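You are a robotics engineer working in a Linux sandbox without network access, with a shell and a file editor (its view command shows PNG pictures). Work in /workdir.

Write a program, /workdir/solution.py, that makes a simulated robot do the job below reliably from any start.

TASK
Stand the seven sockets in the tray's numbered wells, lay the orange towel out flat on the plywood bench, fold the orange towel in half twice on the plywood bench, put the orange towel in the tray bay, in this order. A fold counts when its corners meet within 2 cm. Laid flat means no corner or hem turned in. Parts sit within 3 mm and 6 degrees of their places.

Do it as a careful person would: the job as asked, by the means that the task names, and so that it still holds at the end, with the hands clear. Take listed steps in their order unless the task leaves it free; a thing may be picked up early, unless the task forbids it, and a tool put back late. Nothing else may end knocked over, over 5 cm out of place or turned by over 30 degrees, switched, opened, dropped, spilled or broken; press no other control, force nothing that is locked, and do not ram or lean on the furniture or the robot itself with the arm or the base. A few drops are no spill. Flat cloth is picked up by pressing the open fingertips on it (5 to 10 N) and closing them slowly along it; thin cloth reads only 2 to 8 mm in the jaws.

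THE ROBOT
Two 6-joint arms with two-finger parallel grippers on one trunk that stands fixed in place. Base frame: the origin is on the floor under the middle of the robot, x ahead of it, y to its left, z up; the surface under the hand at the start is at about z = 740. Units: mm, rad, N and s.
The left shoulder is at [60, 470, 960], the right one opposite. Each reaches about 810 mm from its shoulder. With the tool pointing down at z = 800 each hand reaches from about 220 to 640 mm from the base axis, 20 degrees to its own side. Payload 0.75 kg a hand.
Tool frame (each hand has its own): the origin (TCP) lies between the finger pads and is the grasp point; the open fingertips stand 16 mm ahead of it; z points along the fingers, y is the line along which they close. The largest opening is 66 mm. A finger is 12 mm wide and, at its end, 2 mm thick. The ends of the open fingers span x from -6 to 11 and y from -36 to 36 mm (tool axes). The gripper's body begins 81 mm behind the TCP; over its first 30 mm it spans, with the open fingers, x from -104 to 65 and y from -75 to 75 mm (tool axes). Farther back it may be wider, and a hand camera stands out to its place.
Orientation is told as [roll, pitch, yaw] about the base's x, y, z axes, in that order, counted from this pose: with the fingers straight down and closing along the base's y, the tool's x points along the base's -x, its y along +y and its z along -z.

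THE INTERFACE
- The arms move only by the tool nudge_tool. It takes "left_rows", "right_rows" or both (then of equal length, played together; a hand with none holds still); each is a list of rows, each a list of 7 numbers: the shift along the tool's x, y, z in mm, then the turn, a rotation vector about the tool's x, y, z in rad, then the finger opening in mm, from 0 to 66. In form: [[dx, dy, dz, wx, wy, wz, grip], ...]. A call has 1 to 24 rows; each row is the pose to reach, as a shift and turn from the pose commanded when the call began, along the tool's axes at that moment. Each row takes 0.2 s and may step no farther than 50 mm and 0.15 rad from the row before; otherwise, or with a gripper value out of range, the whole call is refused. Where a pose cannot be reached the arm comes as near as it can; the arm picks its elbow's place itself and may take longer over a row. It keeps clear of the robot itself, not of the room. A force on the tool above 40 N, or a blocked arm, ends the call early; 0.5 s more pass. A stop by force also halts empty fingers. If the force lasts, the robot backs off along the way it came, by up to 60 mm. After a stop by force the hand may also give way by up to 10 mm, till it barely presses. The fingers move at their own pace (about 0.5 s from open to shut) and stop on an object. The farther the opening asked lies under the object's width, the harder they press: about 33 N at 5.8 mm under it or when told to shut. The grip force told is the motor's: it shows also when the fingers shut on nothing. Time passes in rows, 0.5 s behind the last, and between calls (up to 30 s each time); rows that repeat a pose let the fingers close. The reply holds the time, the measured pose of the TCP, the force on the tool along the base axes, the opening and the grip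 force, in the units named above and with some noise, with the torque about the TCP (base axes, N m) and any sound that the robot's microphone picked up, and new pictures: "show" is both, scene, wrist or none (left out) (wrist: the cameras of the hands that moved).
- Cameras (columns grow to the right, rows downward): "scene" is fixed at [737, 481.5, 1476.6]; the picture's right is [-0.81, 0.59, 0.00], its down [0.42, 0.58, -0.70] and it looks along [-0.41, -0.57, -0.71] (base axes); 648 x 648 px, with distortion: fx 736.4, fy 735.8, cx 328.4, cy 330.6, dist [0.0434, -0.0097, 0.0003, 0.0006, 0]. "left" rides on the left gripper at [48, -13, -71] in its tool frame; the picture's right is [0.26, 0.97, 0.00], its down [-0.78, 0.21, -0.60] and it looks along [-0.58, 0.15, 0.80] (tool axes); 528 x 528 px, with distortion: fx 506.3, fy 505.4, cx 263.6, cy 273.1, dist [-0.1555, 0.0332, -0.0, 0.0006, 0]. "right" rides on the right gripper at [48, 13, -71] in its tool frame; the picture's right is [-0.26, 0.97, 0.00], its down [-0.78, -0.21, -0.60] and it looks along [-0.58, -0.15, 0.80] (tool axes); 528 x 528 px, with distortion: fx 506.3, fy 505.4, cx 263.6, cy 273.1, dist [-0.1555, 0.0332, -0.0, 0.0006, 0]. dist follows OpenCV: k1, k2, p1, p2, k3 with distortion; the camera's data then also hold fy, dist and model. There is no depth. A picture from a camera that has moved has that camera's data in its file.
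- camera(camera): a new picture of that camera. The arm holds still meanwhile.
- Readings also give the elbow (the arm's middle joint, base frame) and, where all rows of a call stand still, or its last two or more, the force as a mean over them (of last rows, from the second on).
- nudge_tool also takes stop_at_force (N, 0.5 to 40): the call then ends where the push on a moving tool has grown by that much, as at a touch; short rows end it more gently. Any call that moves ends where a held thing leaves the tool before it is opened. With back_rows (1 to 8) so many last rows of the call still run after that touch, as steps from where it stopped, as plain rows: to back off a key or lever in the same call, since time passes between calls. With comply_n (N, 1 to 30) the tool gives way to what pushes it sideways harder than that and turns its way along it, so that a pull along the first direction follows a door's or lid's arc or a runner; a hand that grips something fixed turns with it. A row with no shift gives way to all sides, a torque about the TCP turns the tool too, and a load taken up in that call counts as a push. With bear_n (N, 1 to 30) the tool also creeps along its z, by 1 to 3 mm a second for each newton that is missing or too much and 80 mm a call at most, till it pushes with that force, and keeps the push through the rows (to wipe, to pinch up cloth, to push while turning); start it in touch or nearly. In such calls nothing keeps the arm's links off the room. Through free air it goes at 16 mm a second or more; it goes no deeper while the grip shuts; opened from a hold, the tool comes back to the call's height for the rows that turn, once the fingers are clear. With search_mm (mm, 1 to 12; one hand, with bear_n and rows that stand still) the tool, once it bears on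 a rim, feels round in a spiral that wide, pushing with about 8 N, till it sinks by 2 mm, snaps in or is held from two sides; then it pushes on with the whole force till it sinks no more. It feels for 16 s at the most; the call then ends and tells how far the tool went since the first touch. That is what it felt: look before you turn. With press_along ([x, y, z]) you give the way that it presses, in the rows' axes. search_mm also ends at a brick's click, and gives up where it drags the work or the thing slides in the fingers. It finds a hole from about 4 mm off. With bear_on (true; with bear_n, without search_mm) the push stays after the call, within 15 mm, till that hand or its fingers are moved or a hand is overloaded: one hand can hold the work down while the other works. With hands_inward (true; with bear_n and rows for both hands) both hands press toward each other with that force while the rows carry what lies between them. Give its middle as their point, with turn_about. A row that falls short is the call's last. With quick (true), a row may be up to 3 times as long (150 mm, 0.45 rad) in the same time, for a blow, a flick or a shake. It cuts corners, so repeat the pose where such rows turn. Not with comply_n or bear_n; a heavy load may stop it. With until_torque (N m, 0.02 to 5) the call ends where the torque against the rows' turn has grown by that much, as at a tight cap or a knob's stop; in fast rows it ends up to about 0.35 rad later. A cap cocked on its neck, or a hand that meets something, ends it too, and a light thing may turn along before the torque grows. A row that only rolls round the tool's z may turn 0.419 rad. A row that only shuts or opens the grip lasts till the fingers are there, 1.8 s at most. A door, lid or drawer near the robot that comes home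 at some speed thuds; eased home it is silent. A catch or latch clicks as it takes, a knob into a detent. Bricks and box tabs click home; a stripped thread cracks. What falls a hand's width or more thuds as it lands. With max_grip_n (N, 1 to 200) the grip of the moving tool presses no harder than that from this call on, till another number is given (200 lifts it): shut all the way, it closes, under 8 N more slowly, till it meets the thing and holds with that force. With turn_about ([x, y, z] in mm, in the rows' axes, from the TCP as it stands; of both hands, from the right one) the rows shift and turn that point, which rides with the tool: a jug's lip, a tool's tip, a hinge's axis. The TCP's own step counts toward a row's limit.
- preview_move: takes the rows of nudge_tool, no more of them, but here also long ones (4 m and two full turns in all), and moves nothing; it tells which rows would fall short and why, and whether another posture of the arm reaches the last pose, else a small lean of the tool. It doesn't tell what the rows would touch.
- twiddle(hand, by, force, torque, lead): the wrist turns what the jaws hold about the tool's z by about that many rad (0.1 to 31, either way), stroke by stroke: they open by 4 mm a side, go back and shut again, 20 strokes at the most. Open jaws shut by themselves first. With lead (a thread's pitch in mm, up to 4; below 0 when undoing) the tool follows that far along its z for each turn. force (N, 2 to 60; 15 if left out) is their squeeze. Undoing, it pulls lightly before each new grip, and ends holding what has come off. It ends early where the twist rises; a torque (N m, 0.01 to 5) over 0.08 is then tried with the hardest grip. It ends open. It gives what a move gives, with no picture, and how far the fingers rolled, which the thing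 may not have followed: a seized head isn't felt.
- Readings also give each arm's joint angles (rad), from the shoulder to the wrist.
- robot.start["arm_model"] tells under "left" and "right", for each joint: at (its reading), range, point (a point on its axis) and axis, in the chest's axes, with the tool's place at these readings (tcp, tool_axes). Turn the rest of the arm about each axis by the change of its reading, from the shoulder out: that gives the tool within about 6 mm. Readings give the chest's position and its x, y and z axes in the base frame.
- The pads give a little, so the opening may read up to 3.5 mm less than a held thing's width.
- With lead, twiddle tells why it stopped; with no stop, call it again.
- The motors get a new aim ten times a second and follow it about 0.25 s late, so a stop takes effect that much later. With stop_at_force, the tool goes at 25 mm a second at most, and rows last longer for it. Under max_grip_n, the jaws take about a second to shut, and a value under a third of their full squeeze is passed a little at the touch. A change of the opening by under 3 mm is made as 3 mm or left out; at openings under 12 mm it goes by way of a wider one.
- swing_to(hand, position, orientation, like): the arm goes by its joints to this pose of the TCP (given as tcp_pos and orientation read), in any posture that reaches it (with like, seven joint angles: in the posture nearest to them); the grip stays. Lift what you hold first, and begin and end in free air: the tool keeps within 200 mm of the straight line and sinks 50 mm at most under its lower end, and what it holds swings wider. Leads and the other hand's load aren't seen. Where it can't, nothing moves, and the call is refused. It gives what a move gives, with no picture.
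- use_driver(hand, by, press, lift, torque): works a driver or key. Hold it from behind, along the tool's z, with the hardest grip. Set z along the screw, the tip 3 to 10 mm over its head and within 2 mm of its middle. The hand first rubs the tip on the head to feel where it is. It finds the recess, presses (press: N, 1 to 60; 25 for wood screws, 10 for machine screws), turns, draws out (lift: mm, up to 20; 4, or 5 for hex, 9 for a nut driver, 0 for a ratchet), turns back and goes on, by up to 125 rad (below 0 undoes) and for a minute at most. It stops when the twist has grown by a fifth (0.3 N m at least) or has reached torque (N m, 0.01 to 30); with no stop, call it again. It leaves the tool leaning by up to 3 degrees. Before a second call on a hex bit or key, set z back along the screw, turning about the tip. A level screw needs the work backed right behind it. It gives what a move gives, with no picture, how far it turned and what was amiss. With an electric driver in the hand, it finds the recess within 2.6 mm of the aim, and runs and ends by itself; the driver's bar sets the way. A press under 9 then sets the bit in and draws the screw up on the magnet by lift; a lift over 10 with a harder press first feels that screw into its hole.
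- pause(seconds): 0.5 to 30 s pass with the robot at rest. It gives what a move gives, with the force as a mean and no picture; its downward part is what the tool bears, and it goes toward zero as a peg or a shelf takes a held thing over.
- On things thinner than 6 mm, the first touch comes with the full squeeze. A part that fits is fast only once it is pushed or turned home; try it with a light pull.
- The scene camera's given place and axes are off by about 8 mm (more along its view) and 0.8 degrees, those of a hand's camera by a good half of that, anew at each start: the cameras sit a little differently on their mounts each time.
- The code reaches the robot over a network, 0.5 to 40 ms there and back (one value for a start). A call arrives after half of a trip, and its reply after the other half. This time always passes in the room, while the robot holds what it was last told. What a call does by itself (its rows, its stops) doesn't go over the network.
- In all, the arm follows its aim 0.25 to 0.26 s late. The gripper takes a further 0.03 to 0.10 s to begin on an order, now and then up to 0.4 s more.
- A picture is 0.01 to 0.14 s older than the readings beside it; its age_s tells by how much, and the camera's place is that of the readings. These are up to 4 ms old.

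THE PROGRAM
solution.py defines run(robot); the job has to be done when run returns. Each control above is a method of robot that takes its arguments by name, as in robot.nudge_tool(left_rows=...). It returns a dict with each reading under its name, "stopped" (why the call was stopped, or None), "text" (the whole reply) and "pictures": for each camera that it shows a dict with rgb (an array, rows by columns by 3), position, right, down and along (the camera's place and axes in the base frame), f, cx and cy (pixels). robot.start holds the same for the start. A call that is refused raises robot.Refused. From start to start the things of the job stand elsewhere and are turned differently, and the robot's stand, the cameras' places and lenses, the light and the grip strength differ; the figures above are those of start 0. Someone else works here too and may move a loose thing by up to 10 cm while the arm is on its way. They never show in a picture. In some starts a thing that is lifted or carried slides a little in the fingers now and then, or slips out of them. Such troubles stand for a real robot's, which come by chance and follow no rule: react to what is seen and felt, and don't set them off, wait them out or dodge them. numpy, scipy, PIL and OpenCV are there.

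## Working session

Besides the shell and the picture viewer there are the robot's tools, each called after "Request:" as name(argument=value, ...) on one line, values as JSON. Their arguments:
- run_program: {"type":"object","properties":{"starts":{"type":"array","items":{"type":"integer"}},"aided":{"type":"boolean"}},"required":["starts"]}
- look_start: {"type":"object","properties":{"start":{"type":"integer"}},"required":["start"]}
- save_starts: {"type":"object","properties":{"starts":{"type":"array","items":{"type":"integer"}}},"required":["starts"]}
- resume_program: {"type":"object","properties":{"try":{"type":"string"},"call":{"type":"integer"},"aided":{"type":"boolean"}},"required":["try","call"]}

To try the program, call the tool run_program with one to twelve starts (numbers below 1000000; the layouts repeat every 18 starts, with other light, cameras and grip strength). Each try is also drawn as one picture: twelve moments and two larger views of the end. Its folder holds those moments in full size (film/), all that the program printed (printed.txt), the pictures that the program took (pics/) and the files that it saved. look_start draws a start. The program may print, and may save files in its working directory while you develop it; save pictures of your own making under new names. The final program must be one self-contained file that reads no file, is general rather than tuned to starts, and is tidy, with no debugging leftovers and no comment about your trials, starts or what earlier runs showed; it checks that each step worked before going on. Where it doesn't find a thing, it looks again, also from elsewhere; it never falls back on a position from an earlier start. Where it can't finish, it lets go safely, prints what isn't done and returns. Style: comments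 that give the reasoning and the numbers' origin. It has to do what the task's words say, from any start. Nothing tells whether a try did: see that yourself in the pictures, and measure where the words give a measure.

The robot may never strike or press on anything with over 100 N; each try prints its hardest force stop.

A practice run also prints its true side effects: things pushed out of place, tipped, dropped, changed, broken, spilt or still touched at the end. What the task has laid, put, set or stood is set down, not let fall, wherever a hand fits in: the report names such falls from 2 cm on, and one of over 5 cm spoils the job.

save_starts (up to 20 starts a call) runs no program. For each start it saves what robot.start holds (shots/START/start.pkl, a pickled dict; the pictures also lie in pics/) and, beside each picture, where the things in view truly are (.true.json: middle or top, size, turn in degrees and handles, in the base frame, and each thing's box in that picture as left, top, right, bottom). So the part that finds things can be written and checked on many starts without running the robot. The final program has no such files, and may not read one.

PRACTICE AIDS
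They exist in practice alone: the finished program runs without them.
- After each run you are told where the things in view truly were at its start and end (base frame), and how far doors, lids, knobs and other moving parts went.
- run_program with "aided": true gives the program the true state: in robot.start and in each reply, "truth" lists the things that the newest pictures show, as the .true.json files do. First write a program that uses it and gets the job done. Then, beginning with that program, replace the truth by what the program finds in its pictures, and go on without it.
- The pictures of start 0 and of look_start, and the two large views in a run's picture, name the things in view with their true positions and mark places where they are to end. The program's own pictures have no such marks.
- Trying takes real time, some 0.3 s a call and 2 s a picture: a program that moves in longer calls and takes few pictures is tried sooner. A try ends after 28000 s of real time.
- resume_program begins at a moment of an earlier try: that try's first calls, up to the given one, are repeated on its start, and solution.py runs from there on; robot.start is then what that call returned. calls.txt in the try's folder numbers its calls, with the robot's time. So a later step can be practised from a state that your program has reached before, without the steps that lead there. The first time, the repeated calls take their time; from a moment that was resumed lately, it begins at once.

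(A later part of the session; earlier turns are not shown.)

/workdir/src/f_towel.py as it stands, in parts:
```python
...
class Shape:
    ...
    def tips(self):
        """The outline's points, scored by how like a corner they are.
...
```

Request:
run_program(starts=[37,38,39,41,43,44,47,48,49,51,53,61], aided=true)

```text
start 37: the program ran to its end; ended at 1089 s after 563 calls; force stops 0; side effects: none; picture: runs/042_start37/film.png
truly, at the start (base frame, mm): eleven millimetre socket middle [325.0, -152.0, 758.0], turned 41.0 degrees; thirteen millimetre socket middle [272.0, 320.0, 759.0], turned -174.0 degrees; fifteen millimetre socket middle [273.0, 426.0, 760.0], turned 55.0 degrees; seventeen millimetre socket middle [322.0, 289.0, 760.0], turned 128.0 degrees; nineteen millimetre socket middle [371.0, 16.0, 761.0], turned -147.0 degrees; twenty-two millimetre socket middle [329.0, 212.0, 762.0], turned 25.0 degrees; twenty-four millimetre socket middle [307.0, 53.0, 762.0], turned 67.0 degrees; orange towel middle [518.0, -94.0, 760.0], its own corners [[552.0, -121.0, 743.0], [616.0, -29.0, 743.0], [364.0, -40.0, 743.0], [504.0, -233.0, 749.0]], 28% lying open; plywood bench top [600.0, 60.0, 740.0], turned 90.0 degrees; tray bay top [527.0, 223.0, 748.0], turned -90.0 degrees; call-out tray middle [502.0, 223.0, 760.0], turned -90.0 degrees
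truly, at the end (base frame, mm): eleven millimetre socket middle [402.0, 345.0, 766.0], turned 49.0 degrees; thirteen millimetre socket middle [402.0, 314.0, 767.0], turned -160.0 degrees; fifteen millimetre socket middle [402.0, 279.0, 768.0], turned 24.0 degrees; seventeen millimetre socket middle [402.0, 243.0, 768.0], turned 122.0 degrees; nineteen millimetre socket middle [402.0, 203.0, 769.0], turned -128.0 degrees; twenty-two millimetre socket middle [403.0, 158.0, 770.0], turned 13.0 degrees; twenty-four millimetre socket middle [402.0, 113.0, 770.0], turned 83.0 degrees; orange towel middle [437.0, -171.0, 743.0], its own corners [[282.0, -380.0, 754.0], [567.0, -392.0, 743.0], [575.0, 46.0, 743.0], [289.0, 40.0, 745.0]], 95% lying open; plywood bench top [600.0, 60.0, 740.0], turned 90.0 degrees; tray bay top [527.0, 223.0, 748.0], turned -90.0 degrees; red tape gun middle [459.0, 469.0, 769.0], turned 2.0 degrees; blue t-shirt middle [476.0, -542.0, 768.0], its own corners (two of the hem, then the upper outer ends) [[391.0, -544.0, 741.0], [502.0, -506.0, 741.0], [375.0, -683.0, 748.0], [435.0, -411.0, 742.0]], the middle of its top edge [619.0, -607.0, 742.0], 21% lying open; call-out tray middle [501.0, 223.0, 760.0], turned -90.0 degrees
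truly, parts that move: brown carton right bottom flap turns from 90 (shut) to 0 (open) degrees: -0 at the start, -0 to -0 on the way, -0 at the end; brown carton back bottom flap turns from 90 (shut) to 0 (open) degrees: 0 at the start, 0 to 0 on the way, 0 at the end; brown carton back wall turns from 90 (shut) to 0 (open) degrees: 178 at the start, 178 to 178 on the way, 178 at the end

start 38: the program ran to its end; ended at 1107 s after 577 calls; force stops 0; side effects: none; picture: runs/042_start38/film.png
truly, at the start (base frame, mm): eleven millimetre socket middle [325.0, -57.0, 758.0], turned 30.0 degrees; thirteen millimetre socket middle [354.0, 191.0, 759.0], turned 61.0 degrees; fifteen millimetre socket middle [308.0, 195.0, 760.0], turned 0.0 degrees; seventeen millimetre socket middle [377.0, 263.0, 760.0], turned -69.0 degrees; nineteen millimetre socket middle [338.0, 6.0, 761.0], turned 1.0 degrees; twenty-two millimetre socket middle [383.0, 71.0, 762.0], turned 100.0 degrees; twenty-four millimetre socket middle [395.0, -58.0, 762.0], turned -160.0 degrees; orange towel middle [556.0, -116.0, 761.0], its own corners [[589.0, -135.0, 743.0], [633.0, -26.0, 743.0], [396.0, -119.0, 745.0], [583.0, -251.0, 743.0]], 27% lying open; plywood bench top [650.0, 10.0, 740.0], turned 90.0 degrees; tray bay top [577.0, 173.0, 748.0], turned -90.0 degrees; call-out tray middle [552.0, 173.0, 760.0], turned -90.0 degrees
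truly, at the end (base frame, mm): eleven millimetre socket middle [452.0, 295.0, 766.0], turned 74.0 degrees; thirteen millimetre socket middle [452.0, 265.0, 767.0], turned 41.0 degrees; fifteen millimetre socket middle [452.0, 230.0, 768.0], turned 15.0 degrees; seventeen millimetre socket middle [453.0, 193.0, 768.0], turned -92.0 degrees; nineteen millimetre socket middle [452.0, 153.0, 769.0], turned 20.0 degrees; twenty-two millimetre socket middle [453.0, 110.0, 770.0], turned 108.0 degrees; twenty-four millimetre socket middle [452.0, 64.0, 770.0], turned -159.0 degrees; orange towel middle [485.0, -202.0, 752.0], its own corners [[548.0, -174.0, 773.0], [343.0, 21.0, 756.0], [488.0, -366.0, 744.0], [626.0, -386.0, 748.0]], 40% lying open; plywood bench top [650.0, 10.0, 740.0], turned 90.0 degrees; tray bay top [578.0, 174.0, 748.0], turned -90.0 degrees; red tape gun middle [509.0, 419.0, 769.0], turned 2.0 degrees; brown carton right bottom flap middle [420.0, 590.0, 744.0], turned to -0.0 degrees (shut 90.0, open 0.0); brown carton back bottom flap middle [416.0, 625.0, 751.0], turned to 0.0 degrees (shut 90.0, open 0.0); blue t-shirt middle [526.0, -592.0, 768.0], its own corners (two of the hem, then the upper outer ends) [[441.0, -594.0, 741.0], [552.0, -556.0, 741.0], [425.0, -733.0, 748.0], [490.0, -459.0, 746.0]], the middle of its top edge [669.0, -657.0, 742.0], 21% lying open; brown carton right wall middle [505.0, 590.0, 744.0], turned to 2.0 degrees (shut 90.0, open 0.0); brown carton back wall middle [505.0, 625.0, 751.0], turned to 178.0 degrees (shut 90.0, open 0.0)
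truly, parts that move: brown carton right bottom flap turns from 90 (shut) to 0 (open) degrees: -0 at the start, -0 to -0 on the way, -0 at the end; brown carton back bottom flap turns from 90 (shut) to 0 (open) degrees: 0 at the start, 0 to 0 on the way, 0 at the end; brown carton back wall turns from 90 (shut) to 0 (open) degrees: 178 at the start, 178 to 178 on the way, 178 at the end; brown carton right top flap turns from 90 (shut) to 0 (open) degrees: -0 at the start, -0 to -0 on the way, -0 at the end; brown carton right wall turns from 90 (shut) to 0 (open) degrees: 2 at the start, 2 to 2 on the way, 2 at the end; brown carton back top flap turns from 90 (shut) to 0 (open) degrees: 0 at the start, 0 to 0 on the way, 0 at the end

start 39: the program ran to its end; ended at 1113 s after 594 calls; force stops 0; side effects: none; picture: runs/042_start39/film.png
truly, at the start (base frame, mm): eleven millimetre socket middle [291.0, 93.0, 758.0], turned -165.0 degrees; thirteen millimetre socket middle [324.0, 54.0, 759.0], turned 177.0 degrees; fifteen millimetre socket middle [271.0, 303.0, 760.0], turned -110.0 degrees; seventeen millimetre socket middle [333.0, 156.0, 760.0], turned -46.0 degrees; nineteen millimetre socket middle [320.0, 232.0, 761.0], turned 81.0 degrees; twenty-two millimetre socket middle [316.0, -2.0, 762.0], turned -114.0 degrees; twenty-four millimetre socket middle [359.0, -68.0, 762.0], turned -68.0 degrees; orange towel middle [504.0, -214.0, 760.0], its own corners [[540.0, -242.0, 743.0], [603.0, -150.0, 743.0], [352.0, -153.0, 743.0], [487.0, -349.0, 749.0]], 28% lying open; plywood bench top [600.0, -40.0, 740.0], turned 90.0 degrees; tray bay top [527.0, 123.0, 748.0], turned -90.0 degrees; call-out tray middle [502.0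, 123.0, 760.0], turned -90.0 degrees; red tape gun middle [459.0, 369.0, 769.0], turned 2.0 degrees
truly, at the end (base frame, mm): eleven millimetre socket middle [402.0, 244.0, 766.0], turned -129.0 degrees; thirteen millimetre socket middle [402.0, 213.0, 767.0], turned -167.0 degrees; fifteen millimetre socket middle [403.0, 179.0, 768.0], turned -119.0 degrees; seventeen millimetre socket middle [402.0, 141.0, 768.0], turned -44.0 degrees; nineteen millimetre socket middle [402.0, 102.0, 769.0], turned 74.0 degrees; twenty-two millimetre socket middle [402.0, 59.0, 770.0], turned -107.0 degrees; twenty-four millimetre socket middle [402.0, 12.0, 770.0], turned -60.0 degrees; orange towel middle [345.0, -277.0, 754.0], its own corners [[299.0, -101.0, 743.0], [439.0, -94.0, 745.0], [323.0, -492.0, 789.0], [328.0, -478.0, 754.0]], 32% lying open; plywood bench top [600.0, -40.0, 740.0], turned 90.0 degrees; tray bay top [527.0, 123.0, 748.0], turned -90.0 degrees; red tape gun middle [459.0, 369.0, 769.0], turned 2.0 degrees; brown carton right bottom flap middle [370.0, 540.0, 744.0], turned to -0.0 degrees (shut 90.0, open 0.0); brown carton back bottom flap middle [366.0, 575.0, 751.0], turned to 0.0 degrees (shut 90.0, open 0.0); brown carton back wall middle [455.0, 575.0, 751.0], turned to 178.0 degrees (shut 90.0, open 0.0); blue t-shirt middle [476.0, -643.0, 768.0], its own corners (two of the hem, then the upper outer ends) [[391.0, -644.0, 741.0], [502.0, -606.0, 741.0], [375.0, -783.0, 748.0], [429.0, -522.0, 741.0]], the middle of its top edge [619.0, -707.0, 742.0], 21% lying open; call-out tray middle [502.0, 123.0, 760.0], turned -90.0 degrees
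truly, parts that move: brown carton right bottom flap turns from 90 (shut) to 0 (open) degrees: -0 at the start, -0 to -0 on the way, -0 at the end; brown carton back bottom flap turns from 90 (shut) to 0 (open) degrees: 0 at the start, 0 to 0 on the way, 0 at the end; brown carton back wall turns from 90 (shut) to 0 (open) degrees: 178 at the start, 178 to 178 on the way, 178 at the end; brown carton back top flap turns from 90 (shut) to 0 (open) degrees: 0 at the start, 0 to 0 on the way, 0 at the end; brown carton right wall turns from 90 (shut) to 0 (open) degrees: 2 at the start, 2 to 2 on the way, 2 at the end; brown carton right top flap turns from 90 (shut) to 0 (open) degrees: -0 at the start, -0 to -0 on the way, -0 at the end

start 41: the program ran to its end; ended at 1087 s after 555 calls; force stops 0; side effects: none; picture: runs/042_start41/film.png
truly, at the start (base frame, mm): eleven millimetre socket middle [397.0, -36.0, 758.0], turned -58.0 degrees; thirteen millimetre socket middle [324.0, 151.0, 759.0], turned 146.0 degrees; fifteen millimetre socket middle [278.0, 187.0, 760.0], turned 63.0 degrees; seventeen millimetre socket middle [319.0, 313.0, 760.0], turned 11.0 degrees; nineteen millimetre socket middle [333.0, 208.0, 761.0], turned -94.0 degrees; twenty-two millimetre socket middle [314.0, 96.0, 762.0], turned -91.0 degrees; twenty-four millimetre socket middle [306.0, -30.0, 762.0], turned -78.0 degrees; orange towel middle [526.0, -178.0, 762.0], its own corners [[566.0, -189.0, 743.0], [585.0, -76.0, 743.0], [380.0, -226.0, 744.0], [587.0, -298.0, 743.0]], 26% lying open; plywood bench top [600.0, 10.0, 740.0], turned 90.0 degrees; tray bay top [527.0, 173.0, 748.0], turned -90.0 degrees; call-out tray middle [502.0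, 173.0, 760.0], turned -90.0 degrees; red tape gun middle [459.0, 419.0, 769.0], turned 2.0 degrees
truly, at the end (base frame, mm): eleven millimetre socket middle [400.0, 296.0, 766.0], turned -14.0 degrees; thirteen millimetre socket middle [401.0, 265.0, 767.0], turned 139.0 degrees; fifteen millimetre socket middle [401.0, 232.0, 768.0], turned 75.0 degrees; seventeen millimetre socket middle [401.0, 193.0, 768.0], turned 5.0 degrees; nineteen millimetre socket middle [401.0, 154.0, 769.0], turned -89.0 degrees; twenty-two millimetre socket middle [401.0, 111.0, 770.0], turned -86.0 degrees; twenty-four millimetre socket middle [401.0, 64.0, 770.0], turned -65.0 degrees; orange towel middle [374.0, -215.0, 746.0], its own corners [[338.0, 44.0, 744.0], [474.0, -87.0, 746.0], [313.0, -483.0, 761.0], [551.0, -333.0, 743.0]], 62% lying open; plywood bench top [600.0, 10.0, 740.0], turned 90.0 degrees; tray bay top [526.0, 175.0, 748.0], turned -90.0 degrees; red tape gun middle [459.0, 419.0, 769.0], turned 2.0 degrees; blue t-shirt middle [471.0, -587.0, 767.0], its own corners (two of the hem, then the upper outer ends) [[391.0, -594.0, 741.0], [502.0, -556.0, 741.0], [375.0, -733.0, 748.0], [449.0, -390.0, 741.0]], the middle of its top edge [621.0, -652.0, 742.0], 23% lying open; brown carton right wall middle [455.0, 590.0, 744.0], turned to 2.0 degrees (shut 90.0, open 0.0); call-out tray middle [501.0, 175.0, 760.0], turned -90.0 degrees
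truly, parts that move: brown carton back top flap turns from 90 (shut) to 0 (open) degrees: 0 at the start, 0 to 0 on the way, 0 at the end; brown carton right bottom flap turns from 90 (shut) to 0 (open) degrees: -0 at the start, -0 to -0 on the way, -0 at the end; brown carton back bottom flap turns from 90 (shut) to 0 (open) degrees: 0 at the start, 0 to 0 on the way, 0 at the end; brown carton back wall turns from 90 (shut) to 0 (open) degrees: 178 at the start, 178 to 178 on the way, 178 at the end; brown carton right wall turns from 90 (shut) to 0 (open) degrees: 2 at the start, 2 to 2 on the way, 2 at the end; brown carton right top flap turns from 90 (shut) to 0 (open) degrees: -0 at the start, -0 to -0 on the way, -0 at the end

start 43: the program ran to its end; ended at 1118 s after 550 calls; force stops 0; side effects: none; picture: runs/042_start43/film.png
truly, at the start (base frame, mm): eleven millimetre socket middle [296.0, -11.0, 758.0], turned 20.0 degrees; thirteen millimetre socket middle [345.0, -321.0, 759.0], turned 14.0 degrees; fifteen millimetre socket middle [342.0, 53.0, 760.0], turned 80.0 degrees; seventeen millimetre socket middle [289.0, 154.0, 760.0], turned -101.0 degrees; nineteen millimetre socket middle [296.0, 104.0, 761.0], turned 170.0 degrees; twenty-two millimetre socket middle [310.0, -58.0, 762.0], turned -64.0 degrees; twenty-four millimetre socket middle [311.0, -169.0, 762.0], turned 144.0 degrees; orange towel middle [505.0, -298.0, 760.0], its own corners [[544.0, -317.0, 743.0], [581.0, -206.0, 743.0], [344.0, -308.0, 743.0], [519.0, -434.0, 743.0]], 27% lying open; plywood bench top [600.0, -140.0, 740.0], turned 90.0 degrees; tray bay top [527.0, 23.0, 748.0], turned -90.0 degrees; call-out tray middle [502.0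, 23.0, 760.0], turned -90.0 degrees; red tape gun middle [459.0, 269.0, 769.0], turned 2.0 degrees
truly, at the end (base frame, mm): eleven millimetre socket middle [402.0, 144.0, 766.0], turned 42.0 degrees; thirteen millimetre socket middle [402.0, 113.0, 767.0], turned 11.0 degrees; fifteen millimetre socket middle [402.0, 79.0, 768.0], turned 60.0 degrees; seventeen millimetre socket middle [402.0, 42.0, 768.0], turned -81.0 degrees; nineteen millimetre socket middle [402.0, 1.0, 769.0], turned 156.0 degrees; twenty-two millimetre socket middle [402.0, -43.0, 770.0], turned -67.0 degrees; twenty-four millimetre socket middle [402.0, -90.0, 770.0], turned 133.0 degrees; orange towel middle [382.0, -404.0, 750.0], its own corners [[281.0, -154.0, 758.0], [518.0, -293.0, 744.0], [320.0, -672.0, 745.0], [459.0, -509.0, 744.0]], 52% lying open; plywood bench top [600.0, -140.0, 740.0], turned 90.0 degrees; tray bay top [527.0, 23.0, 748.0], turned -90.0 degrees; red tape gun middle [459.0, 269.0, 769.0], turned 2.0 degrees
truly, parts that move: brown carton right bottom flap turns from 90 (shut) to 0 (open) degrees: -0 at the start, -0 to -0 on the way, -0 at the end; brown carton right wall turns from 90 (shut) to 0 (open) degrees: 2 at the start, 2 to 2 on the way, 2 at the end; brown carton back wall turns from 90 (shut) to 0 (open) degrees: 178 at the start, 178 to 178 on the way, 178 at the end; brown carton back top flap turns from 90 (shut) to 0 (open) degrees: 0 at the start, 0 to 0 on the way, 0 at the end; brown carton back bottom flap turns from 90 (shut) to 0 (open) degrees: 0 at the start, 0 to 0 on the way, 0 at the end; brown carton left bottom flap turns from 90 (shut) to 0 (open) degrees: 0 at the start, 0 to 0 on the way, 0 at the end; brown carton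 right top flap turns from 90 (shut) to 0 (open) degrees: -0 at the start, -0 to -0 on the way, -0 at the end

start 44: the program ran to its end; ended at 1080 s after 549 calls; force stops 0; side effects: work tee was pushed out of place; picture: runs/042_start44/film.png
truly, at the start (base frame, mm): eleven millimetre socket middle [273.0, -187.0, 758.0], turned -107.0 degrees; thirteen millimetre socket middle [301.0, 139.0, 759.0], turned -90.0 degrees; fifteen millimetre socket middle [334.0, 213.0, 760.0], turned 82.0 degrees; seventeen millimetre socket middle [317.0, 271.0, 760.0], turned -90.0 degrees; nineteen millimetre socket middle [297.0, 69.0, 761.0], turned 46.0 degrees; twenty-two millimetre socket middle [444.0, -63.0, 762.0], turned -17.0 degrees; twenty-four millimetre socket middle [294.0, -115.0, 762.0], turned -125.0 degrees; orange towel middle [514.0, -196.0, 758.0], its own corners [[562.0, -204.0, 743.0], [588.0, -92.0, 743.0], [367.0, -216.0, 744.0], [551.0, -346.0, 743.0]], 32% lying open; plywood bench top [600.0, -40.0, 740.0], turned 90.0 degrees; tray bay top [527.0, 123.0, 748.0], turned -90.0 degrees; call-out tray middle [502.0, 123.0, 760.0], turned -90.0 degrees; red tape gun middle [458.0, 369.0, 769.0], turned 2.0 degrees
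truly, at the end (base frame, mm): eleven millimetre socket middle [403.0, 244.0, 766.0], turned -133.0 degrees; thirteen millimetre socket middle [402.0, 213.0, 767.0], turned -62.0 degrees; fifteen millimetre socket middle [402.0, 179.0, 768.0], turned 74.0 degrees; seventeen millimetre socket middle [402.0, 142.0, 768.0], turned -129.0 degrees; nineteen millimetre socket middle [402.0, 103.0, 769.0], turned 75.0 degrees; twenty-two millimetre socket middle [402.0, 58.0, 770.0], turned 0.0 degrees; twenty-four millimetre socket middle [402.0, 12.0, 770.0], turned -111.0 degrees; orange towel middle [395.0, -302.0, 764.0], its own corners [[404.0, -530.0, 791.0], [290.0, -471.0, 780.0], [297.0, -61.0, 748.0], [461.0, -277.0, 755.0]], 58% lying open; plywood bench top [600.0, -40.0, 740.0], turned 90.0 degrees; tray bay top [527.0, 123.0, 748.0], turned -90.0 degrees; blue t-shirt middle [434.0, -458.0, 761.0], its own corners (two of the hem, then the upper outer ends) [[487.0, -379.0, 782.0], [371.0, -332.0, 741.0], [444.0, -480.0, 741.0], [458.0, -607.0, 762.0]], the middle of its top edge [381.0, -547.0, 784.0], 20% lying open; red tape gun middle [458.0, 369.0, 769.0], turned 2.0 degrees; brown carton right bottom flap middle [370.0, 540.0, 744.0], turned to -0.0 degrees (shut 90.0, open 0.0); brown carton back bottom flap middle [366.0, 575.0, 751.0], turned to 0.0 degrees (shut 90.0, open 0.0); brown carton back wall middle [455.0, 575.0, 751.0], turned to 178.0 degrees (shut 90.0, open 0.0); brown carton right top flap middle [540.0, 540.0, 744.0], turned to -0.0 degrees (shut 90.0, open 0.0)
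truly, parts that move: brown carton right bottom flap turns from 90 (shut) to 0 (open) degrees: -0 at the start, -0 to -0 on the way, -0 at the end; brown carton back bottom flap turns from 90 (shut) to 0 (open) degrees: 0 at the start, 0 to 0 on the way, 0 at the end; brown carton back wall turns from 90 (shut) to 0 (open) degrees: 178 at the start, 178 to 178 on the way, 178 at the end; brown carton right top flap turns from 90 (shut) to 0 (open) degrees: -0 at the start, -0 to -0 on the way, -0 at the end; brown carton back top flap turns from 90 (shut) to 0 (open) degrees: 0 at the start, 0 to 0 on the way, 0 at the end; brown carton right wall turns from 90 (shut) to 0 (open) degrees: 2 at the start, 2 to 2 on the way, 2 at the end

start 47: the program ran to its end; ended at 1100 s after 561 calls; force stops 0; side effects: none; picture: runs/042_start47/film.png
truly, at the start (base frame, mm): eleven millimetre socket middle [373.0, 64.0, 758.0], turned -134.0 degrees; thirteen millimetre socket middle [321.0, -17.0, 759.0], turned 43.0 degrees; fifteen millimetre socket middle [348.0, 115.0, 760.0], turned 88.0 degrees; seventeen millimetre socket middle [387.0, 107.0, 760.0], turned 180.0 degrees; nineteen millimetre socket middle [349.0, 161.0, 761.0], turned 49.0 degrees; twenty-two millimetre socket middle [382.0, 5.0, 762.0], turned 97.0 degrees; twenty-four millimetre socket middle [386.0, -213.0, 762.0], turned 0.0 degrees; orange towel middle [527.0, -201.0, 762.0], its own corners [[557.0, -231.0, 743.0], [619.0, -133.0, 743.0], [378.0, -192.0, 744.0], [561.0, -327.0, 743.0]], 25% lying open; plywood bench top [650.0, -40.0, 740.0], turned 90.0 degrees; tray bay top [577.0, 123.0, 748.0], turned -90.0 degrees; call-out tray middle [552.0, 123.0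, 760.0], turned -90.0 degrees; red tape gun middle [509.0, 369.0, 769.0], turned 2.0 degrees
truly, at the end (base frame, mm): eleven millimetre socket middle [452.0, 246.0, 766.0], turned -82.0 degrees; thirteen millimetre socket middle [451.0, 215.0, 767.0], turned 70.0 degrees; fifteen millimetre socket middle [451.0, 181.0, 768.0], turned 99.0 degrees; seventeen millimetre socket middle [451.0, 144.0, 768.0], turned 157.0 degrees; nineteen millimetre socket middle [451.0, 104.0, 769.0], turned 49.0 degrees; twenty-two millimetre socket middle [452.0, 60.0, 770.0], turned 105.0 degrees; twenty-four millimetre socket middle [451.0, 14.0, 770.0], turned -19.0 degrees; orange towel middle [428.0, -294.0, 749.0], its own corners [[607.0, -478.0, 743.0], [335.0, -467.0, 765.0], [381.0, -50.0, 743.0], [449.0, -290.0, 769.0]], 47% lying open; plywood bench top [650.0, -40.0, 740.0], turned 90.0 degrees; tray bay top [576.0, 124.0, 748.0], turned -90.0 degrees; brown carton right bottom flap middle [420.0, 540.0, 744.0], turned to -0.0 degrees (shut 90.0, open 0.0); red tape gun middle [509.0, 369.0, 769.0], turned 2.0 degrees; brown carton back bottom flap middle [416.0, 575.0, 751.0], turned to 0.0 degrees (shut 90.0, open 0.0); brown carton back wall middle [505.0, 575.0, 751.0], turned to 178.0 degrees (shut 90.0, open 0.0); blue t-shirt middle [526.0, -643.0, 768.0], its own corners (two of the hem, then the upper outer ends) [[441.0, -644.0, 741.0], [552.0, -606.0, 741.0], [425.0, -783.0, 748.0], [480.0, -521.0, 741.0]], the middle of its top edge [669.0, -707.0, 742.0], 21% lying open; brown carton right top flap middle [590.0, 540.0, 744.0], turned to -0.0 degrees (shut 90.0, open 0.0)
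truly, parts that move: brown carton right bottom flap turns from 90 (shut) to 0 (open) degrees: -0 at the start, -0 to -0 on the way, -0 at the end; brown carton back bottom flap turns from 90 (shut) to 0 (open) degrees: 0 at the start, 0 to 0 on the way, 0 at the end; brown carton back wall turns from 90 (shut) to 0 (open) degrees: 178 at the start, 178 to 178 on the way, 178 at the end; brown carton right top flap turns from 90 (shut) to 0 (open) degrees: -0 at the start, -0 to -0 on the way, -0 at the end; brown carton right wall turns from 90 (shut) to 0 (open) degrees: 2 at the start, 2 to 2 on the way, 2 at the end; brown carton back top flap turns from 90 (shut) to 0 (open) degrees: 0 at the start, 0 to 0 on the way, 0 at the end

start 48: the program ran to its end; ended at 936 s after 543 calls; force stops 0; side effects: call tray tipped; call socket on the floor; call socket on the floor; call socket on the floor; call socket on the floor; call socket on the floor; picture: runs/042_start48/film.png
truly, at the start (base frame, mm): eleven millimetre socket middle [275.0, 27.0, 758.0], turned -63.0 degrees; thirteen millimetre socket middle [288.0, -163.0, 759.0], turned 158.0 degrees; fifteen millimetre socket middle [314.0, 212.0, 760.0], turned 65.0 degrees; seventeen millimetre socket middle [295.0, 272.0, 760.0], turned -81.0 degrees; nineteen millimetre socket middle [278.0, 149.0, 761.0], turned -111.0 degrees; twenty-two millimetre socket middle [335.0, 159.0, 762.0], turned 3.0 degrees; twenty-four millimetre socket middle [376.0, -77.0, 762.0], turned -151.0 degrees; orange towel middle [515.0, -184.0, 760.0], its own corners [[551.0, -208.0, 743.0], [595.0, -102.0, 743.0], [357.0, -210.0, 744.0], [552.0, -319.0, 743.0]], 27% lying open; plywood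 bench top [600.0, -40.0, 740.0], turned 90.0 degrees; tray bay top [527.0, 123.0, 748.0], turned -90.0 degrees; call-out tray middle [502.0, 123.0, 760.0], turned -90.0 degrees; red tape gun middle [459.0, 369.0, 769.0], turned 2.0 degrees
truly, at the end (base frame, mm): plywood bench top [600.0, -40.0, 740.0], turned 90.0 degrees; red tape gun middle [458.0, 373.0, 769.0], turned -1.0 degrees; brown carton right bottom flap middle [370.0, 540.0, 744.0], turned to -0.0 degrees (shut 90.0, open 0.0); brown carton back bottom flap middle [366.0, 575.0, 751.0], turned to 0.0 degrees (shut 90.0, open 0.0); brown carton right wall middle [455.0, 540.0, 744.0], turned to 2.0 degrees (shut 90.0, open 0.0); brown carton back wall middle [455.0, 575.0, 751.0], turned to 178.0 degrees (shut 90.0, open 0.0); blue t-shirt middle [476.0, -643.0, 768.0], its own corners (two of the hem, then the upper outer ends) [[391.0, -644.0, 741.0], [502.0, -606.0, 741.0], [375.0, -783.0, 748.0], [429.0, -522.0, 741.0]], the middle of its top edge [619.0, -707.0, 742.0], 21% lying open; brown carton right top flap middle [540.0, 540.0, 744.0], turned to -0.0 degrees (shut 90.0, open 0.0); brown carton back top flap middle [544.0, 575.0, 751.0], turned to 0.0 degrees (shut 90.0, open 0.0)
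truly, parts that move: brown carton back wall turns from 90 (shut) to 0 (open) degrees: 178 at the start, 178 to 178 on the way, 178 at the end; brown carton back top flap turns from 90 (shut) to 0 (open) degrees: 0 at the start, 0 to 0 on the way, 0 at the end; brown carton right bottom flap turns from 90 (shut) to 0 (open) degrees: -0 at the start, -0 to -0 on the way, -0 at the end; brown carton back bottom flap turns from 90 (shut) to 0 (open) degrees: 0 at the start, 0 to 0 on the way, 0 at the end; brown carton right wall turns from 90 (shut) to 0 (open) degrees: 2 at the start, 2 to 2 on the way, 2 at the end; brown carton right top flap turns from 90 (shut) to 0 (open) degrees: -0 at the start, -0 to -0 on the way, -0 at the end

start 49: the program ran to its end; ended at 1108 s after 585 calls; force stops 0; side effects: none; picture: runs/042_start49/film.png
truly, at the start (base frame, mm): eleven millimetre socket middle [301.0, 3.0, 758.0], turned 15.0 degrees; thirteen millimetre socket middle [299.0, -65.0, 759.0], turned 82.0 degrees; fifteen millimetre socket middle [304.0, 151.0, 760.0], turned 153.0 degrees; seventeen millimetre socket middle [314.0, 211.0, 760.0], turned -66.0 degrees; nineteen millimetre socket middle [284.0, 56.0, 761.0], turned 141.0 degrees; twenty-two millimetre socket middle [384.0, -125.0, 762.0], turned -111.0 degrees; twenty-four millimetre socket middle [304.0, -127.0, 762.0], turned -112.0 degrees; orange towel middle [533.0, -265.0, 762.0], its own corners [[567.0, -297.0, 743.0], [624.0, -198.0, 743.0], [384.0, -265.0, 744.0], [549.0, -397.0, 743.0]], 26% lying open; plywood bench top [600.0, -90.0, 740.0], turned 90.0 degrees; tray bay top [527.0, 73.0, 748.0], turned -90.0 degrees; call-out tray middle [502.0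, 73.0, 760.0], turned -90.0 degrees; red tape gun middle [459.0, 319.0, 769.0], turned 2.0 degrees
truly, at the end (base frame, mm): eleven millimetre socket middle [402.0, 195.0, 766.0], turned 40.0 degrees; thirteen millimetre socket middle [402.0, 163.0, 767.0], turned 90.0 degrees; fifteen millimetre socket middle [402.0, 130.0, 768.0], turned 164.0 degrees; seventeen millimetre socket middle [403.0, 92.0, 768.0], turned -81.0 degrees; nineteen millimetre socket middle [402.0, 52.0, 769.0], turned 140.0 degrees; twenty-two millimetre socket middle [402.0, 8.0, 770.0], turned -106.0 degrees; twenty-four millimetre socket middle [402.0, -37.0, 770.0], turned -105.0 degrees; orange towel middle [337.0, -410.0, 757.0], its own corners [[308.0, -608.0, 743.0], [393.0, -525.0, 770.0], [364.0, -156.0, 744.0], [416.0, -385.0, 745.0]], 28% lying open; plywood bench top [600.0, -90.0, 740.0], turned 90.0 degrees; tray bay top [528.0, 73.0, 748.0], turned -90.0 degrees; red tape gun middle [459.0, 319.0, 769.0], turned 2.0 degrees; brown carton back bottom flap middle [366.0, 525.0, 751.0], turned to 0.0 degrees (shut 90.0, open 0.0); brown carton back wall middle [455.0, 525.0, 751.0], turned to 178.0 degrees (shut 90.0, open 0.0); blue t-shirt middle [477.0, -691.0, 767.0], its own corners (two of the hem, then the upper outer ends) [[391.0, -694.0, 741.0], [502.0, -656.0, 741.0], [375.0, -833.0, 748.0], [443.0, -550.0, 741.0]], the middle of its top edge [619.0, -757.0, 742.0], 22% lying open
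truly, parts that move: brown carton back bottom flap turns from 90 (shut) to 0 (open) degrees: 0 at the start, 0 to 0 on the way, 0 at the end; brown carton back wall turns from 90 (shut) to 0 (open) degrees: 178 at the start, 178 to 178 on the way, 178 at the end; brown carton back top flap turns from 90 (shut) to 0 (open) degrees: 0 at the start, 0 to 0 on the way, 0 at the end; brown carton right bottom flap turns from 90 (shut) to 0 (open) degrees: -0 at the start, -0 to -0 on the way, -0 at the end; brown carton right wall turns from 90 (shut) to 0 (open) degrees: 2 at the start, 2 to 2 on the way, 2 at the end; brown carton front bottom flap turns from 90 (shut) to 0 (open) degrees: 0 at the start, 0 to 0 on the way, 0 at the end; brown carton left bottom flap turns from 90 (shut) to 0 (open) degrees: 0 at the start, 0 to 0 on the way, 0 at the end; brown carton right top flap turns from 90 (shut) to 0 (open) degrees: -0 at the start, -0 to -0 on the way, -0 at the end

start 51: the program ran to its end; ended at 1087 s after 571 calls; force stops 0; side effects: none; picture: runs/042_start51/film.png
truly, at the start (base frame, mm): eleven millimetre socket middle [425.0, -139.0, 758.0], turned -91.0 degrees; thirteen millimetre socket middle [360.0, -139.0, 759.0], turned -127.0 degrees; fifteen millimetre socket middle [337.0, 168.0, 760.0], turned 164.0 degrees; seventeen millimetre socket middle [328.0, 51.0, 760.0], turned -178.0 degrees; nineteen millimetre socket middle [323.0, 103.0, 761.0], turned -32.0 degrees; twenty-two millimetre socket middle [325.0, -57.0, 762.0], turned 65.0 degrees; twenty-four millimetre socket middle [305.0, -210.0, 762.0], turned -107.0 degrees; orange towel middle [524.0, -251.0, 762.0], its own corners [[567.0, -266.0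, 743.0], [576.0, -149.0, 743.0], [389.0, -297.0, 743.0], [608.0, -356.0, 743.0]], 23% lying open; plywood bench top [600.0, -90.0, 740.0], turned 90.0 degrees; tray bay top [527.0, 73.0, 748.0], turned -90.0 degrees; call-out tray middle [502.0, 73.0, 760.0], turned -90.0 degrees; red tape gun middle [459.0, 319.0, 769.0], turned 2.0 degrees
truly, at the end (base frame, mm): eleven millimetre socket middle [402.0, 195.0, 766.0], turned -52.0 degrees; thirteen millimetre socket middle [401.0, 163.0, 767.0], turned -130.0 degrees; fifteen millimetre socket middle [402.0, 130.0, 768.0], turned 165.0 degrees; seventeen millimetre socket middle [401.0, 93.0, 768.0], turned -180.0 degrees; nineteen millimetre socket middle [402.0, 52.0, 769.0], turned -27.0 degrees; twenty-two millimetre socket middle [401.0, 9.0, 770.0], turned 80.0 degrees; twenty-four millimetre socket middle [401.0, -39.0, 770.0], turned -90.0 degrees; orange towel middle [399.0, -346.0, 748.0], its own corners [[310.0, -87.0, 746.0], [404.0, -351.0, 754.0], [593.0, -527.0, 750.0], [300.0, -516.0, 743.0]], 52% lying open; plywood bench top [600.0, -90.0, 740.0], turned 90.0 degrees; tray bay top [526.0, 73.0, 748.0], turned -90.0 degrees; brown carton right bottom flap middle [370.0, 490.0, 744.0], turned to -0.0 degrees (shut 90.0, open 0.0); brown carton back bottom flap middle [366.0, 525.0, 751.0], turned to 0.0 degrees (shut 90.0, open 0.0); red tape gun middle [459.0, 319.0, 769.0], turned 2.0 degrees; brown carton right wall middle [455.0, 490.0, 744.0], turned to 2.0 degrees (shut 90.0, open 0.0); brown carton back wall middle [455.0, 525.0, 751.0], turned to 178.0 degrees (shut 90.0, open 0.0); brown carton right top flap middle [540.0, 490.0, 744.0], turned to -0.0 degrees (shut 90.0, open 0.0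)
truly, parts that move: brown carton right bottom flap turns from 90 (shut) to 0 (open) degrees: -0 at the start, -0 to -0 on the way, -0 at the end; brown carton back bottom flap turns from 90 (shut) to 0 (open) degrees: 0 at the start, 0 to 0 on the way, 0 at the end; brown carton right wall turns from 90 (shut) to 0 (open) degrees: 2 at the start, 2 to 2 on the way, 2 at the end; brown carton back wall turns from 90 (shut) to 0 (open) degrees: 178 at the start, 178 to 178 on the way, 178 at the end; brown carton right top flap turns from 90 (shut) to 0 (open) degrees: -0 at the start, -0 to -0 on the way, -0 at the end

start 53: the program ran to its end; ended at 1104 s after 589 calls; force stops 0; side effects: none; picture: runs/042_start53/film.png
truly, at the start (base frame, mm): eleven millimetre socket middle [306.0, 228.0, 758.0], turned -42.0 degrees; thirteen millimetre socket middle [331.0, 153.0, 759.0], turned 135.0 degrees; fifteen millimetre socket middle [369.0, 109.0, 760.0], turned 160.0 degrees; seventeen millimetre socket middle [351.0, 281.0, 760.0], turned 50.0 degrees; nineteen millimetre socket middle [387.0, 206.0, 761.0], turned -93.0 degrees; twenty-two millimetre socket middle [451.0, -28.0, 762.0], turned -107.0 degrees; twenty-four millimetre socket middle [380.0, -19.0, 762.0], turned 94.0 degrees; orange towel middle [528.0, -179.0, 761.0], its own corners [[562.0, -213.0, 743.0], [616.0, -110.0, 743.0], [382.0, -196.0, 744.0], [573.0, -309.0, 743.0]], 26% lying open; plywood bench top [650.0, 10.0, 740.0], turned 90.0 degrees; tray bay top [577.0, 173.0, 748.0], turned -90.0 degrees; call-out tray middle [552.0, 173.0, 760.0], turned -90.0 degrees; red tape gun middle [508.0, 419.0, 769.0], turned 2.0 degrees
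truly, at the end (base frame, mm): eleven millimetre socket middle [452.0, 298.0, 766.0], turned -20.0 degrees; thirteen millimetre socket middle [452.0, 266.0, 767.0], turned 131.0 degrees; fifteen millimetre socket middle [451.0, 232.0, 768.0], turned 179.0 degrees; seventeen millimetre socket middle [451.0, 195.0, 768.0], turned 24.0 degrees; nineteen millimetre socket middle [450.0, 155.0, 769.0], turned -91.0 degrees; twenty-two millimetre socket middle [450.0, 112.0, 770.0], turned -123.0 degrees; twenty-four millimetre socket middle [449.0, 66.0, 770.0], turned 103.0 degrees; orange towel middle [391.0, -255.0, 757.0], its own corners [[390.0, 19.0, 751.0], [446.0, -238.0, 770.0], [344.0, -480.0, 743.0], [457.0, -388.0, 743.0]], 28% lying open; plywood bench top [650.0, 10.0, 740.0], turned 90.0 degrees; tray bay top [576.0, 175.0, 748.0], turned -91.0 degrees; red tape gun middle [508.0, 419.0, 769.0], turned 2.0 degrees; blue t-shirt middle [527.0, -592.0, 767.0], its own corners (two of the hem, then the upper outer ends) [[441.0, -593.0, 741.0], [552.0, -556.0, 741.0], [426.0, -733.0, 748.0], [484.0, -465.0, 741.0]], the middle of its top edge [669.0, -656.0, 742.0], 22% lying open; call-out tray middle [550.0, 175.0, 760.0], turned -91.0 degrees
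truly, parts that move: brown carton back top flap turns from 90 (shut) to 0 (open) degrees: 0 at the start, 0 to 0 on the way, 0 at the end; brown carton back bottom flap turns from 90 (shut) to 0 (open) degrees: 0 at the start, 0 to 0 on the way, 0 at the end; brown carton back wall turns from 90 (shut) to 0 (open) degrees: 178 at the start, 178 to 178 on the way, 178 at the end; brown carton right bottom flap turns from 90 (shut) to 0 (open) degrees: -0 at the start, -0 to -0 on the way, -0 at the end; brown carton right wall turns from 90 (shut) to 0 (open) degrees: 2 at the start, 2 to 2 on the way, 2 at the end

start 61: the program ran to its end; ended at 1086 s after 534 calls; force stops 0; side effects: none; picture: runs/042_start61/film.png
truly, at the start (base frame, mm): eleven millimetre socket middle [296.0, -11.0, 758.0], turned 20.0 degrees; thirteen millimetre socket middle [345.0, -321.0, 759.0], turned 14.0 degrees; fifteen millimetre socket middle [342.0, 53.0, 760.0], turned 80.0 degrees; seventeen millimetre socket middle [289.0, 154.0, 760.0], turned -101.0 degrees; nineteen millimetre socket middle [296.0, 104.0, 761.0], turned 170.0 degrees; twenty-two millimetre socket middle [310.0, -58.0, 762.0], turned -64.0 degrees; twenty-four millimetre socket middle [311.0, -169.0, 762.0], turned 144.0 degrees; orange towel middle [505.0, -298.0, 760.0], its own corners [[544.0, -317.0, 743.0], [581.0, -206.0, 743.0], [344.0, -308.0, 743.0], [519.0, -434.0, 743.0]], 27% lying open; plywood bench top [600.0, -140.0, 740.0], turned 90.0 degrees; tray bay top [527.0, 23.0, 748.0], turned -90.0 degrees; call-out tray middle [502.0, 23.0, 760.0], turned -90.0 degrees; red tape gun middle [459.0, 269.0, 769.0], turned 2.0 degrees
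truly, at the end (base frame, mm): eleven millimetre socket middle [403.0, 145.0, 766.0], turned 39.0 degrees; thirteen millimetre socket middle [403.0, 114.0, 767.0], turned 2.0 degrees; fifteen millimetre socket middle [403.0, 80.0, 768.0], turned 58.0 degrees; seventeen millimetre socket middle [403.0, 43.0, 768.0], turned -82.0 degrees; nineteen millimetre socket middle [403.0, 2.0, 769.0], turned 157.0 degrees; twenty-two millimetre socket middle [402.0, -42.0, 770.0], turned -68.0 degrees; twenty-four millimetre socket middle [402.0, -88.0, 770.0], turned 132.0 degrees; orange towel middle [467.0, -303.0, 752.0], its own corners [[612.0, -480.0, 746.0], [503.0, -422.0, 743.0], [289.0, -142.0, 749.0], [385.0, -307.0, 745.0]], 41% lying open; plywood bench top [600.0, -140.0, 740.0], turned 90.0 degrees; tray bay top [528.0, 24.0, 748.0], turned -90.0 degrees; brown carton right bottom flap middle [370.0, 440.0, 744.0], turned to -0.0 degrees (shut 90.0, open 0.0); brown carton back bottom flap middle [366.0, 475.0, 751.0], turned to 0.0 degrees (shut 90.0, open 0.0); brown carton back wall middle [455.0, 475.0, 751.0], turned to 178.0 degrees (shut 90.0, open 0.0); red tape gun middle [459.0, 269.0, 769.0], turned 2.0 degrees; brown carton right top flap middle [540.0, 440.0, 744.0], turned to -0.0 degrees (shut 90.0, open 0.0); brown carton back top flap middle [544.0, 475.0, 751.0], turned to 0.0 degrees (shut 90.0, open 0.0)
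truly, parts that move: brown carton right bottom flap turns from 90 (shut) to 0 (open) degrees: -0 at the start, -0 to -0 on the way, -0 at the end; brown carton back bottom flap turns from 90 (shut) to 0 (open) degrees: 0 at the start, 0 to 0 on the way, 0 at the end; brown carton right wall turns from 90 (shut) to 0 (open) degrees: 2 at the start, 2 to 2 on the way, 2 at the end; brown carton back wall turns from 90 (shut) to 0 (open) degrees: 178 at the start, 178 to 178 on the way, 178 at the end; brown carton right top flap turns from 90 (shut) to 0 (open) degrees: -0 at the start, -0 to -0 on the way, -0 at the end; brown carton back top flap turns from 90 (shut) to 0 (open) degrees: 0 at the start, 0 to 0 on the way, 0 at the end
```

```bash
cd /workdir/dev; cat > res.sh <<'E'
#!/bin/bash
for d in $(ls -d /workdir/runs/$1_*); do echo "== $(basename $d) stages: $(grep STAGE $d/log.txt | awk '{printf "%s", $5}') $(grep 'CHECKPOINT sockets' $d/log.txt | cut -d' ' -f1-2) $(grep 'STUCK\|Error' $d/log.txt | tr '\n' ' ')"; grep "RESULT" $d/log.txt | sed 's/ tips.*//; s/\.00//g; s/, /,/g; s/TOWEL //; s/ open [0-9.]*//' | cut -c1-150; done
E
chmod +x res.sh; ./res.sh 042
```

```text
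== 042_start37 stages: 000012000000001 [210 260s] [554 1074s] STUCK time 
[358 584s] RESULT1 [[60,472,5],[60,468,10],[44,41,6],[60,42,3]] top 768
[386 645s] RESULT2 [[34,80,13],[11,68,3],[44,44,5],[59,47,3]] top 775
== 042_start38 stages: 000012340000000 [207 267s] [569 1094s] STUCK time 
[364 600s] RESULT1 [[71,466,7],[54,459,6],[34,33,5],[50,31,3]] top 762
[390 656s] RESULT2 [[41,46,22],[18,38,5],[32,41,3],[51,39,3]] top 779
[412 693s] RESULT3 [[215,-250,31],[191,-259,17],[206,-265,13],[219,-260,11]] top 790
== 042_start39 stages: 0001233000010000 [202 268s] [586 1101s] STUCK time 
[326 534s] RESULT1 [[70,453,3],[50,457,12],[76,28,11],[75,16,3]] top 774
[352 585s] RESULT2 [[82,59,20],[63,27,16],[66,32,10],[75,23,3]] top 790
[373 627s] RESULT3 [[80,61,20],[64,29,14],[63,33,8],[75,29,3]] top 783
[395 675s] RESULT3 [[140,-86,67],[223,-260,25],[212,-261,16],[223,-259,11]] top 810
[537 968s] RESULT1 [[81,456,9],[143,443,21],[100,13,15],[37,26,3]] top 770
== 042_start41 stages: 000000000000000 [225 284s] [546 1072s] STUCK time 
== 042_start43 stages: 000000000000000 [237 323s] [541 1101s] STUCK time 
== 042_start44 stages: 0000000000000000 [232 314s] [541 1068s] STUCK time 
== 042_start47 stages: 000012340000000 [210 284s] [552 1084s] STUCK time 
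[352 605s] RESULT1 [[81,466,7],[58,458,3],[2,53,8],[29,36,3]] top 772
[376 640s] RESULT2 [[23,71,21],[-4,50,12],[-2,51,4],[30,37,3]] top 779
[398 678s] RESULT3 [[215,-228,27],[196,-257,23],[191,-256,15],[221,-263,11]] top 789
== 042_start48 stages: 00001233330000 [232 300s] [531 916s] STUCK the towel lies out of reach 
[379 599s] RESULT1 [[66,466,11],[43,450,3],[49,22,13],[45,33,3]] top 757
[402 637s] RESULT2 [[60,37,21],[42,29,21],[45,31,9],[41,41,3]] top 778
[426 682s] RESULT3 [[223,-261,29],[212,-272,25],[218,-280,16],[216,-268,11]] top 790
[450 730s] RESULT3 [[197,-218,30],[195,-236,25],[203,-244,15],[199,-233,11]] top 787
[471 772s] RESULT3 [[197,-216,30],[195,-233,25],[202,-240,16],[197,-228,11]] top 786
== 042_start49 stages: 0000123400000000 [225 303s] [577 1094s] STUCK time 
[365 603s] RESULT1 [[78,461,6],[48,449,3],[38,26,7],[52,27,3]] top 759
[388 641s] RESULT2 [[56,38,23],[31,26,15],[38,30,6],[52,32,3]] top 781
[412 681s] RESULT3 [[226,-245,29],[197,-258,19],[207,-264,15],[222,-261,11]] top 791
== 042_start51 stages: 0000001000000000 [231 307s] [563 1073s] STUCK time 
[402 663s] RESULT1 [[87,463,7],[66,452,3],[3,51,5],[33,41,5]] top 770
== 042_start53 stages: 000000000000000 [260 309s] [581 1093s] STUCK time 
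== 042_start61 stages: 00000000000000 [234 319s] [526 1074s] STUCK time 
```

View /workdir/runs/042_start48/film.png

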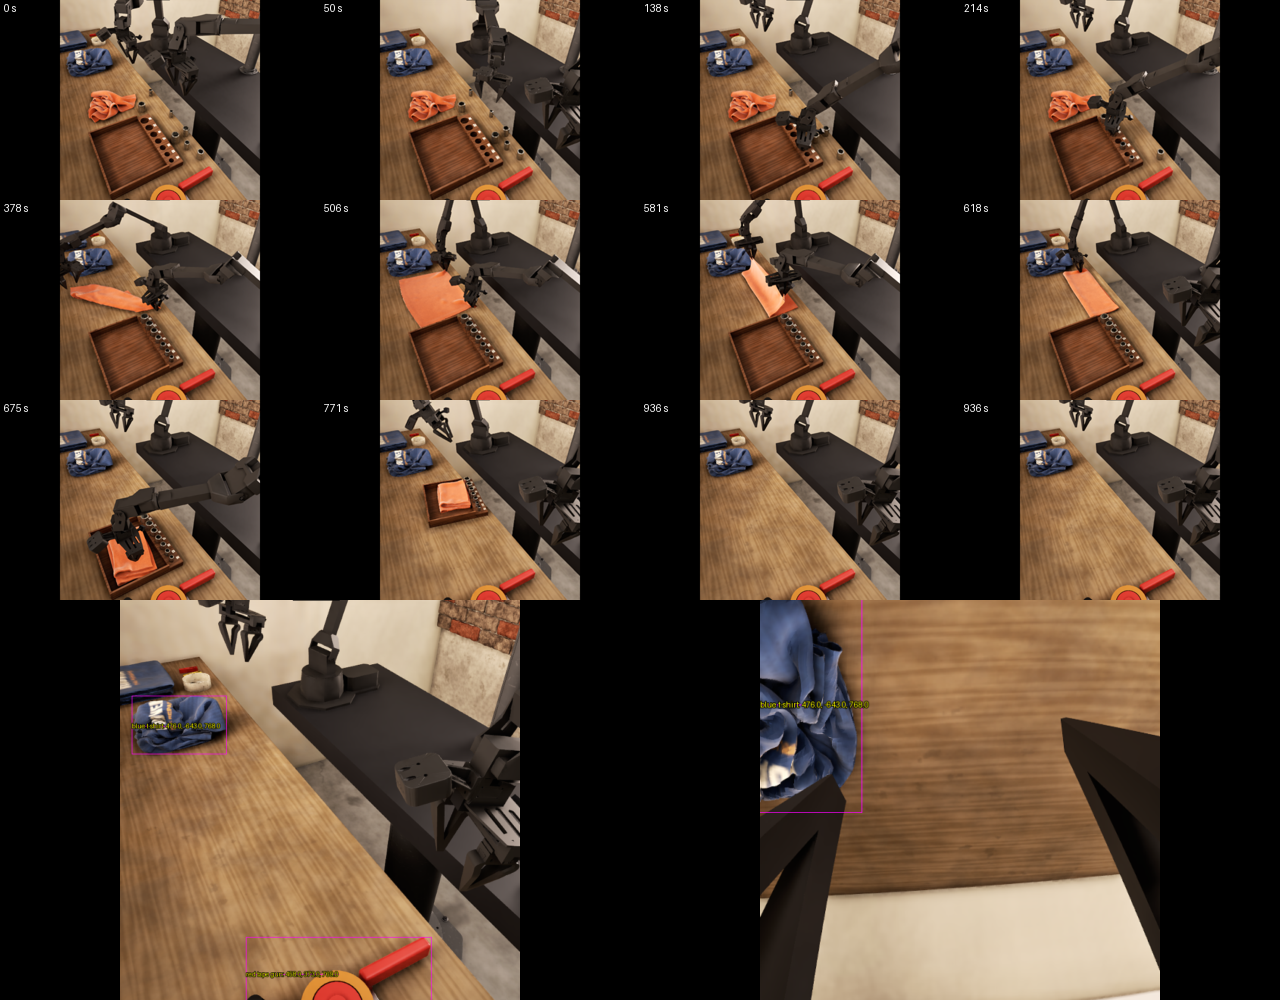

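```bash
cd /workdir/dev; cat sc.py; python3 sc.py -n 15 042_start41 042_start43 042_start44 042_start53 042_start61 042_start51 042_start37; python3 -c "
import cv2; print(cv2.imread('/tmp/o.png').shape)"
```

```text
# sheet of scans: sc.py [-n NCOL] RUN...  (mosaic + outline + tips + true corners)
from lib import *
args=sys.argv[1:]; ncol=6
if args[0]=='-n': ncol=int(args[1]); args=args[2:]
ims=[]
for run in args:
    lo,hi=0,9999
    if ':' in run: run,r=run.split(':'); lo,hi=(int(x) for x in r.split('-'))
    vs=views(run); sc=pickle.load(open(sorted(glob.glob(f'/workdir/runs/{run}*/scans.pkl'),key=len)[0],'rb')); prev=0
    for s in sc:
        mine_=[v for v in vs if v.tag=='scan' and prev<v.call<=s['call']]; prev=s['call']
        if not lo<=s['call']<=hi: continue
        g=Grid(s['low'],s['low']+np.array(s['shape'])-1.001,1.0); g.shape=s['shape']; im=np.zeros(s['shape']+(3,),np.uint8)
        for v in mine_[::-1]:
            a,seen=v.resample(g.points(744)); im[seen]=a[seen]
        m=np.unpackbits(s['mask'])[:np.prod(s['shape'])].reshape(s['shape']).astype(bool); sh=Shape(g,m)
        def px(p): i=g.index(p); return int(i[1]),int(i[0])
        for p in sh.ring[::3]: cv2.circle(im,px(p),1,(0,255,255),-1)
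        if s['truth'] is not None:
            for p in s['truth']: cv2.circle(im,px(p),9,(0,0,255),3)
        for t in sh.tips()[:5]: cv2.line(im,px(t.point),px(t.point-(8+50*t.score)*t.inward),(0,255,0),4)
        y0=130 if g.index(sh.middle)[1]<680 else 370
        k=1584/ncol/660
        ims.append(label(cv2.resize(show(im[40:540,y0:y0+660]),None,fx=k,fy=k,interpolation=cv2.INTER_AREA),f"{run[-2:]} {s['call']}"))
    while len(ims)%ncol and len(args)>1 and hi==9999: ims.append(ims[0]*0)
tile(ims,ncol,'/tmp/o.png')
(720, 1590, 3)
```

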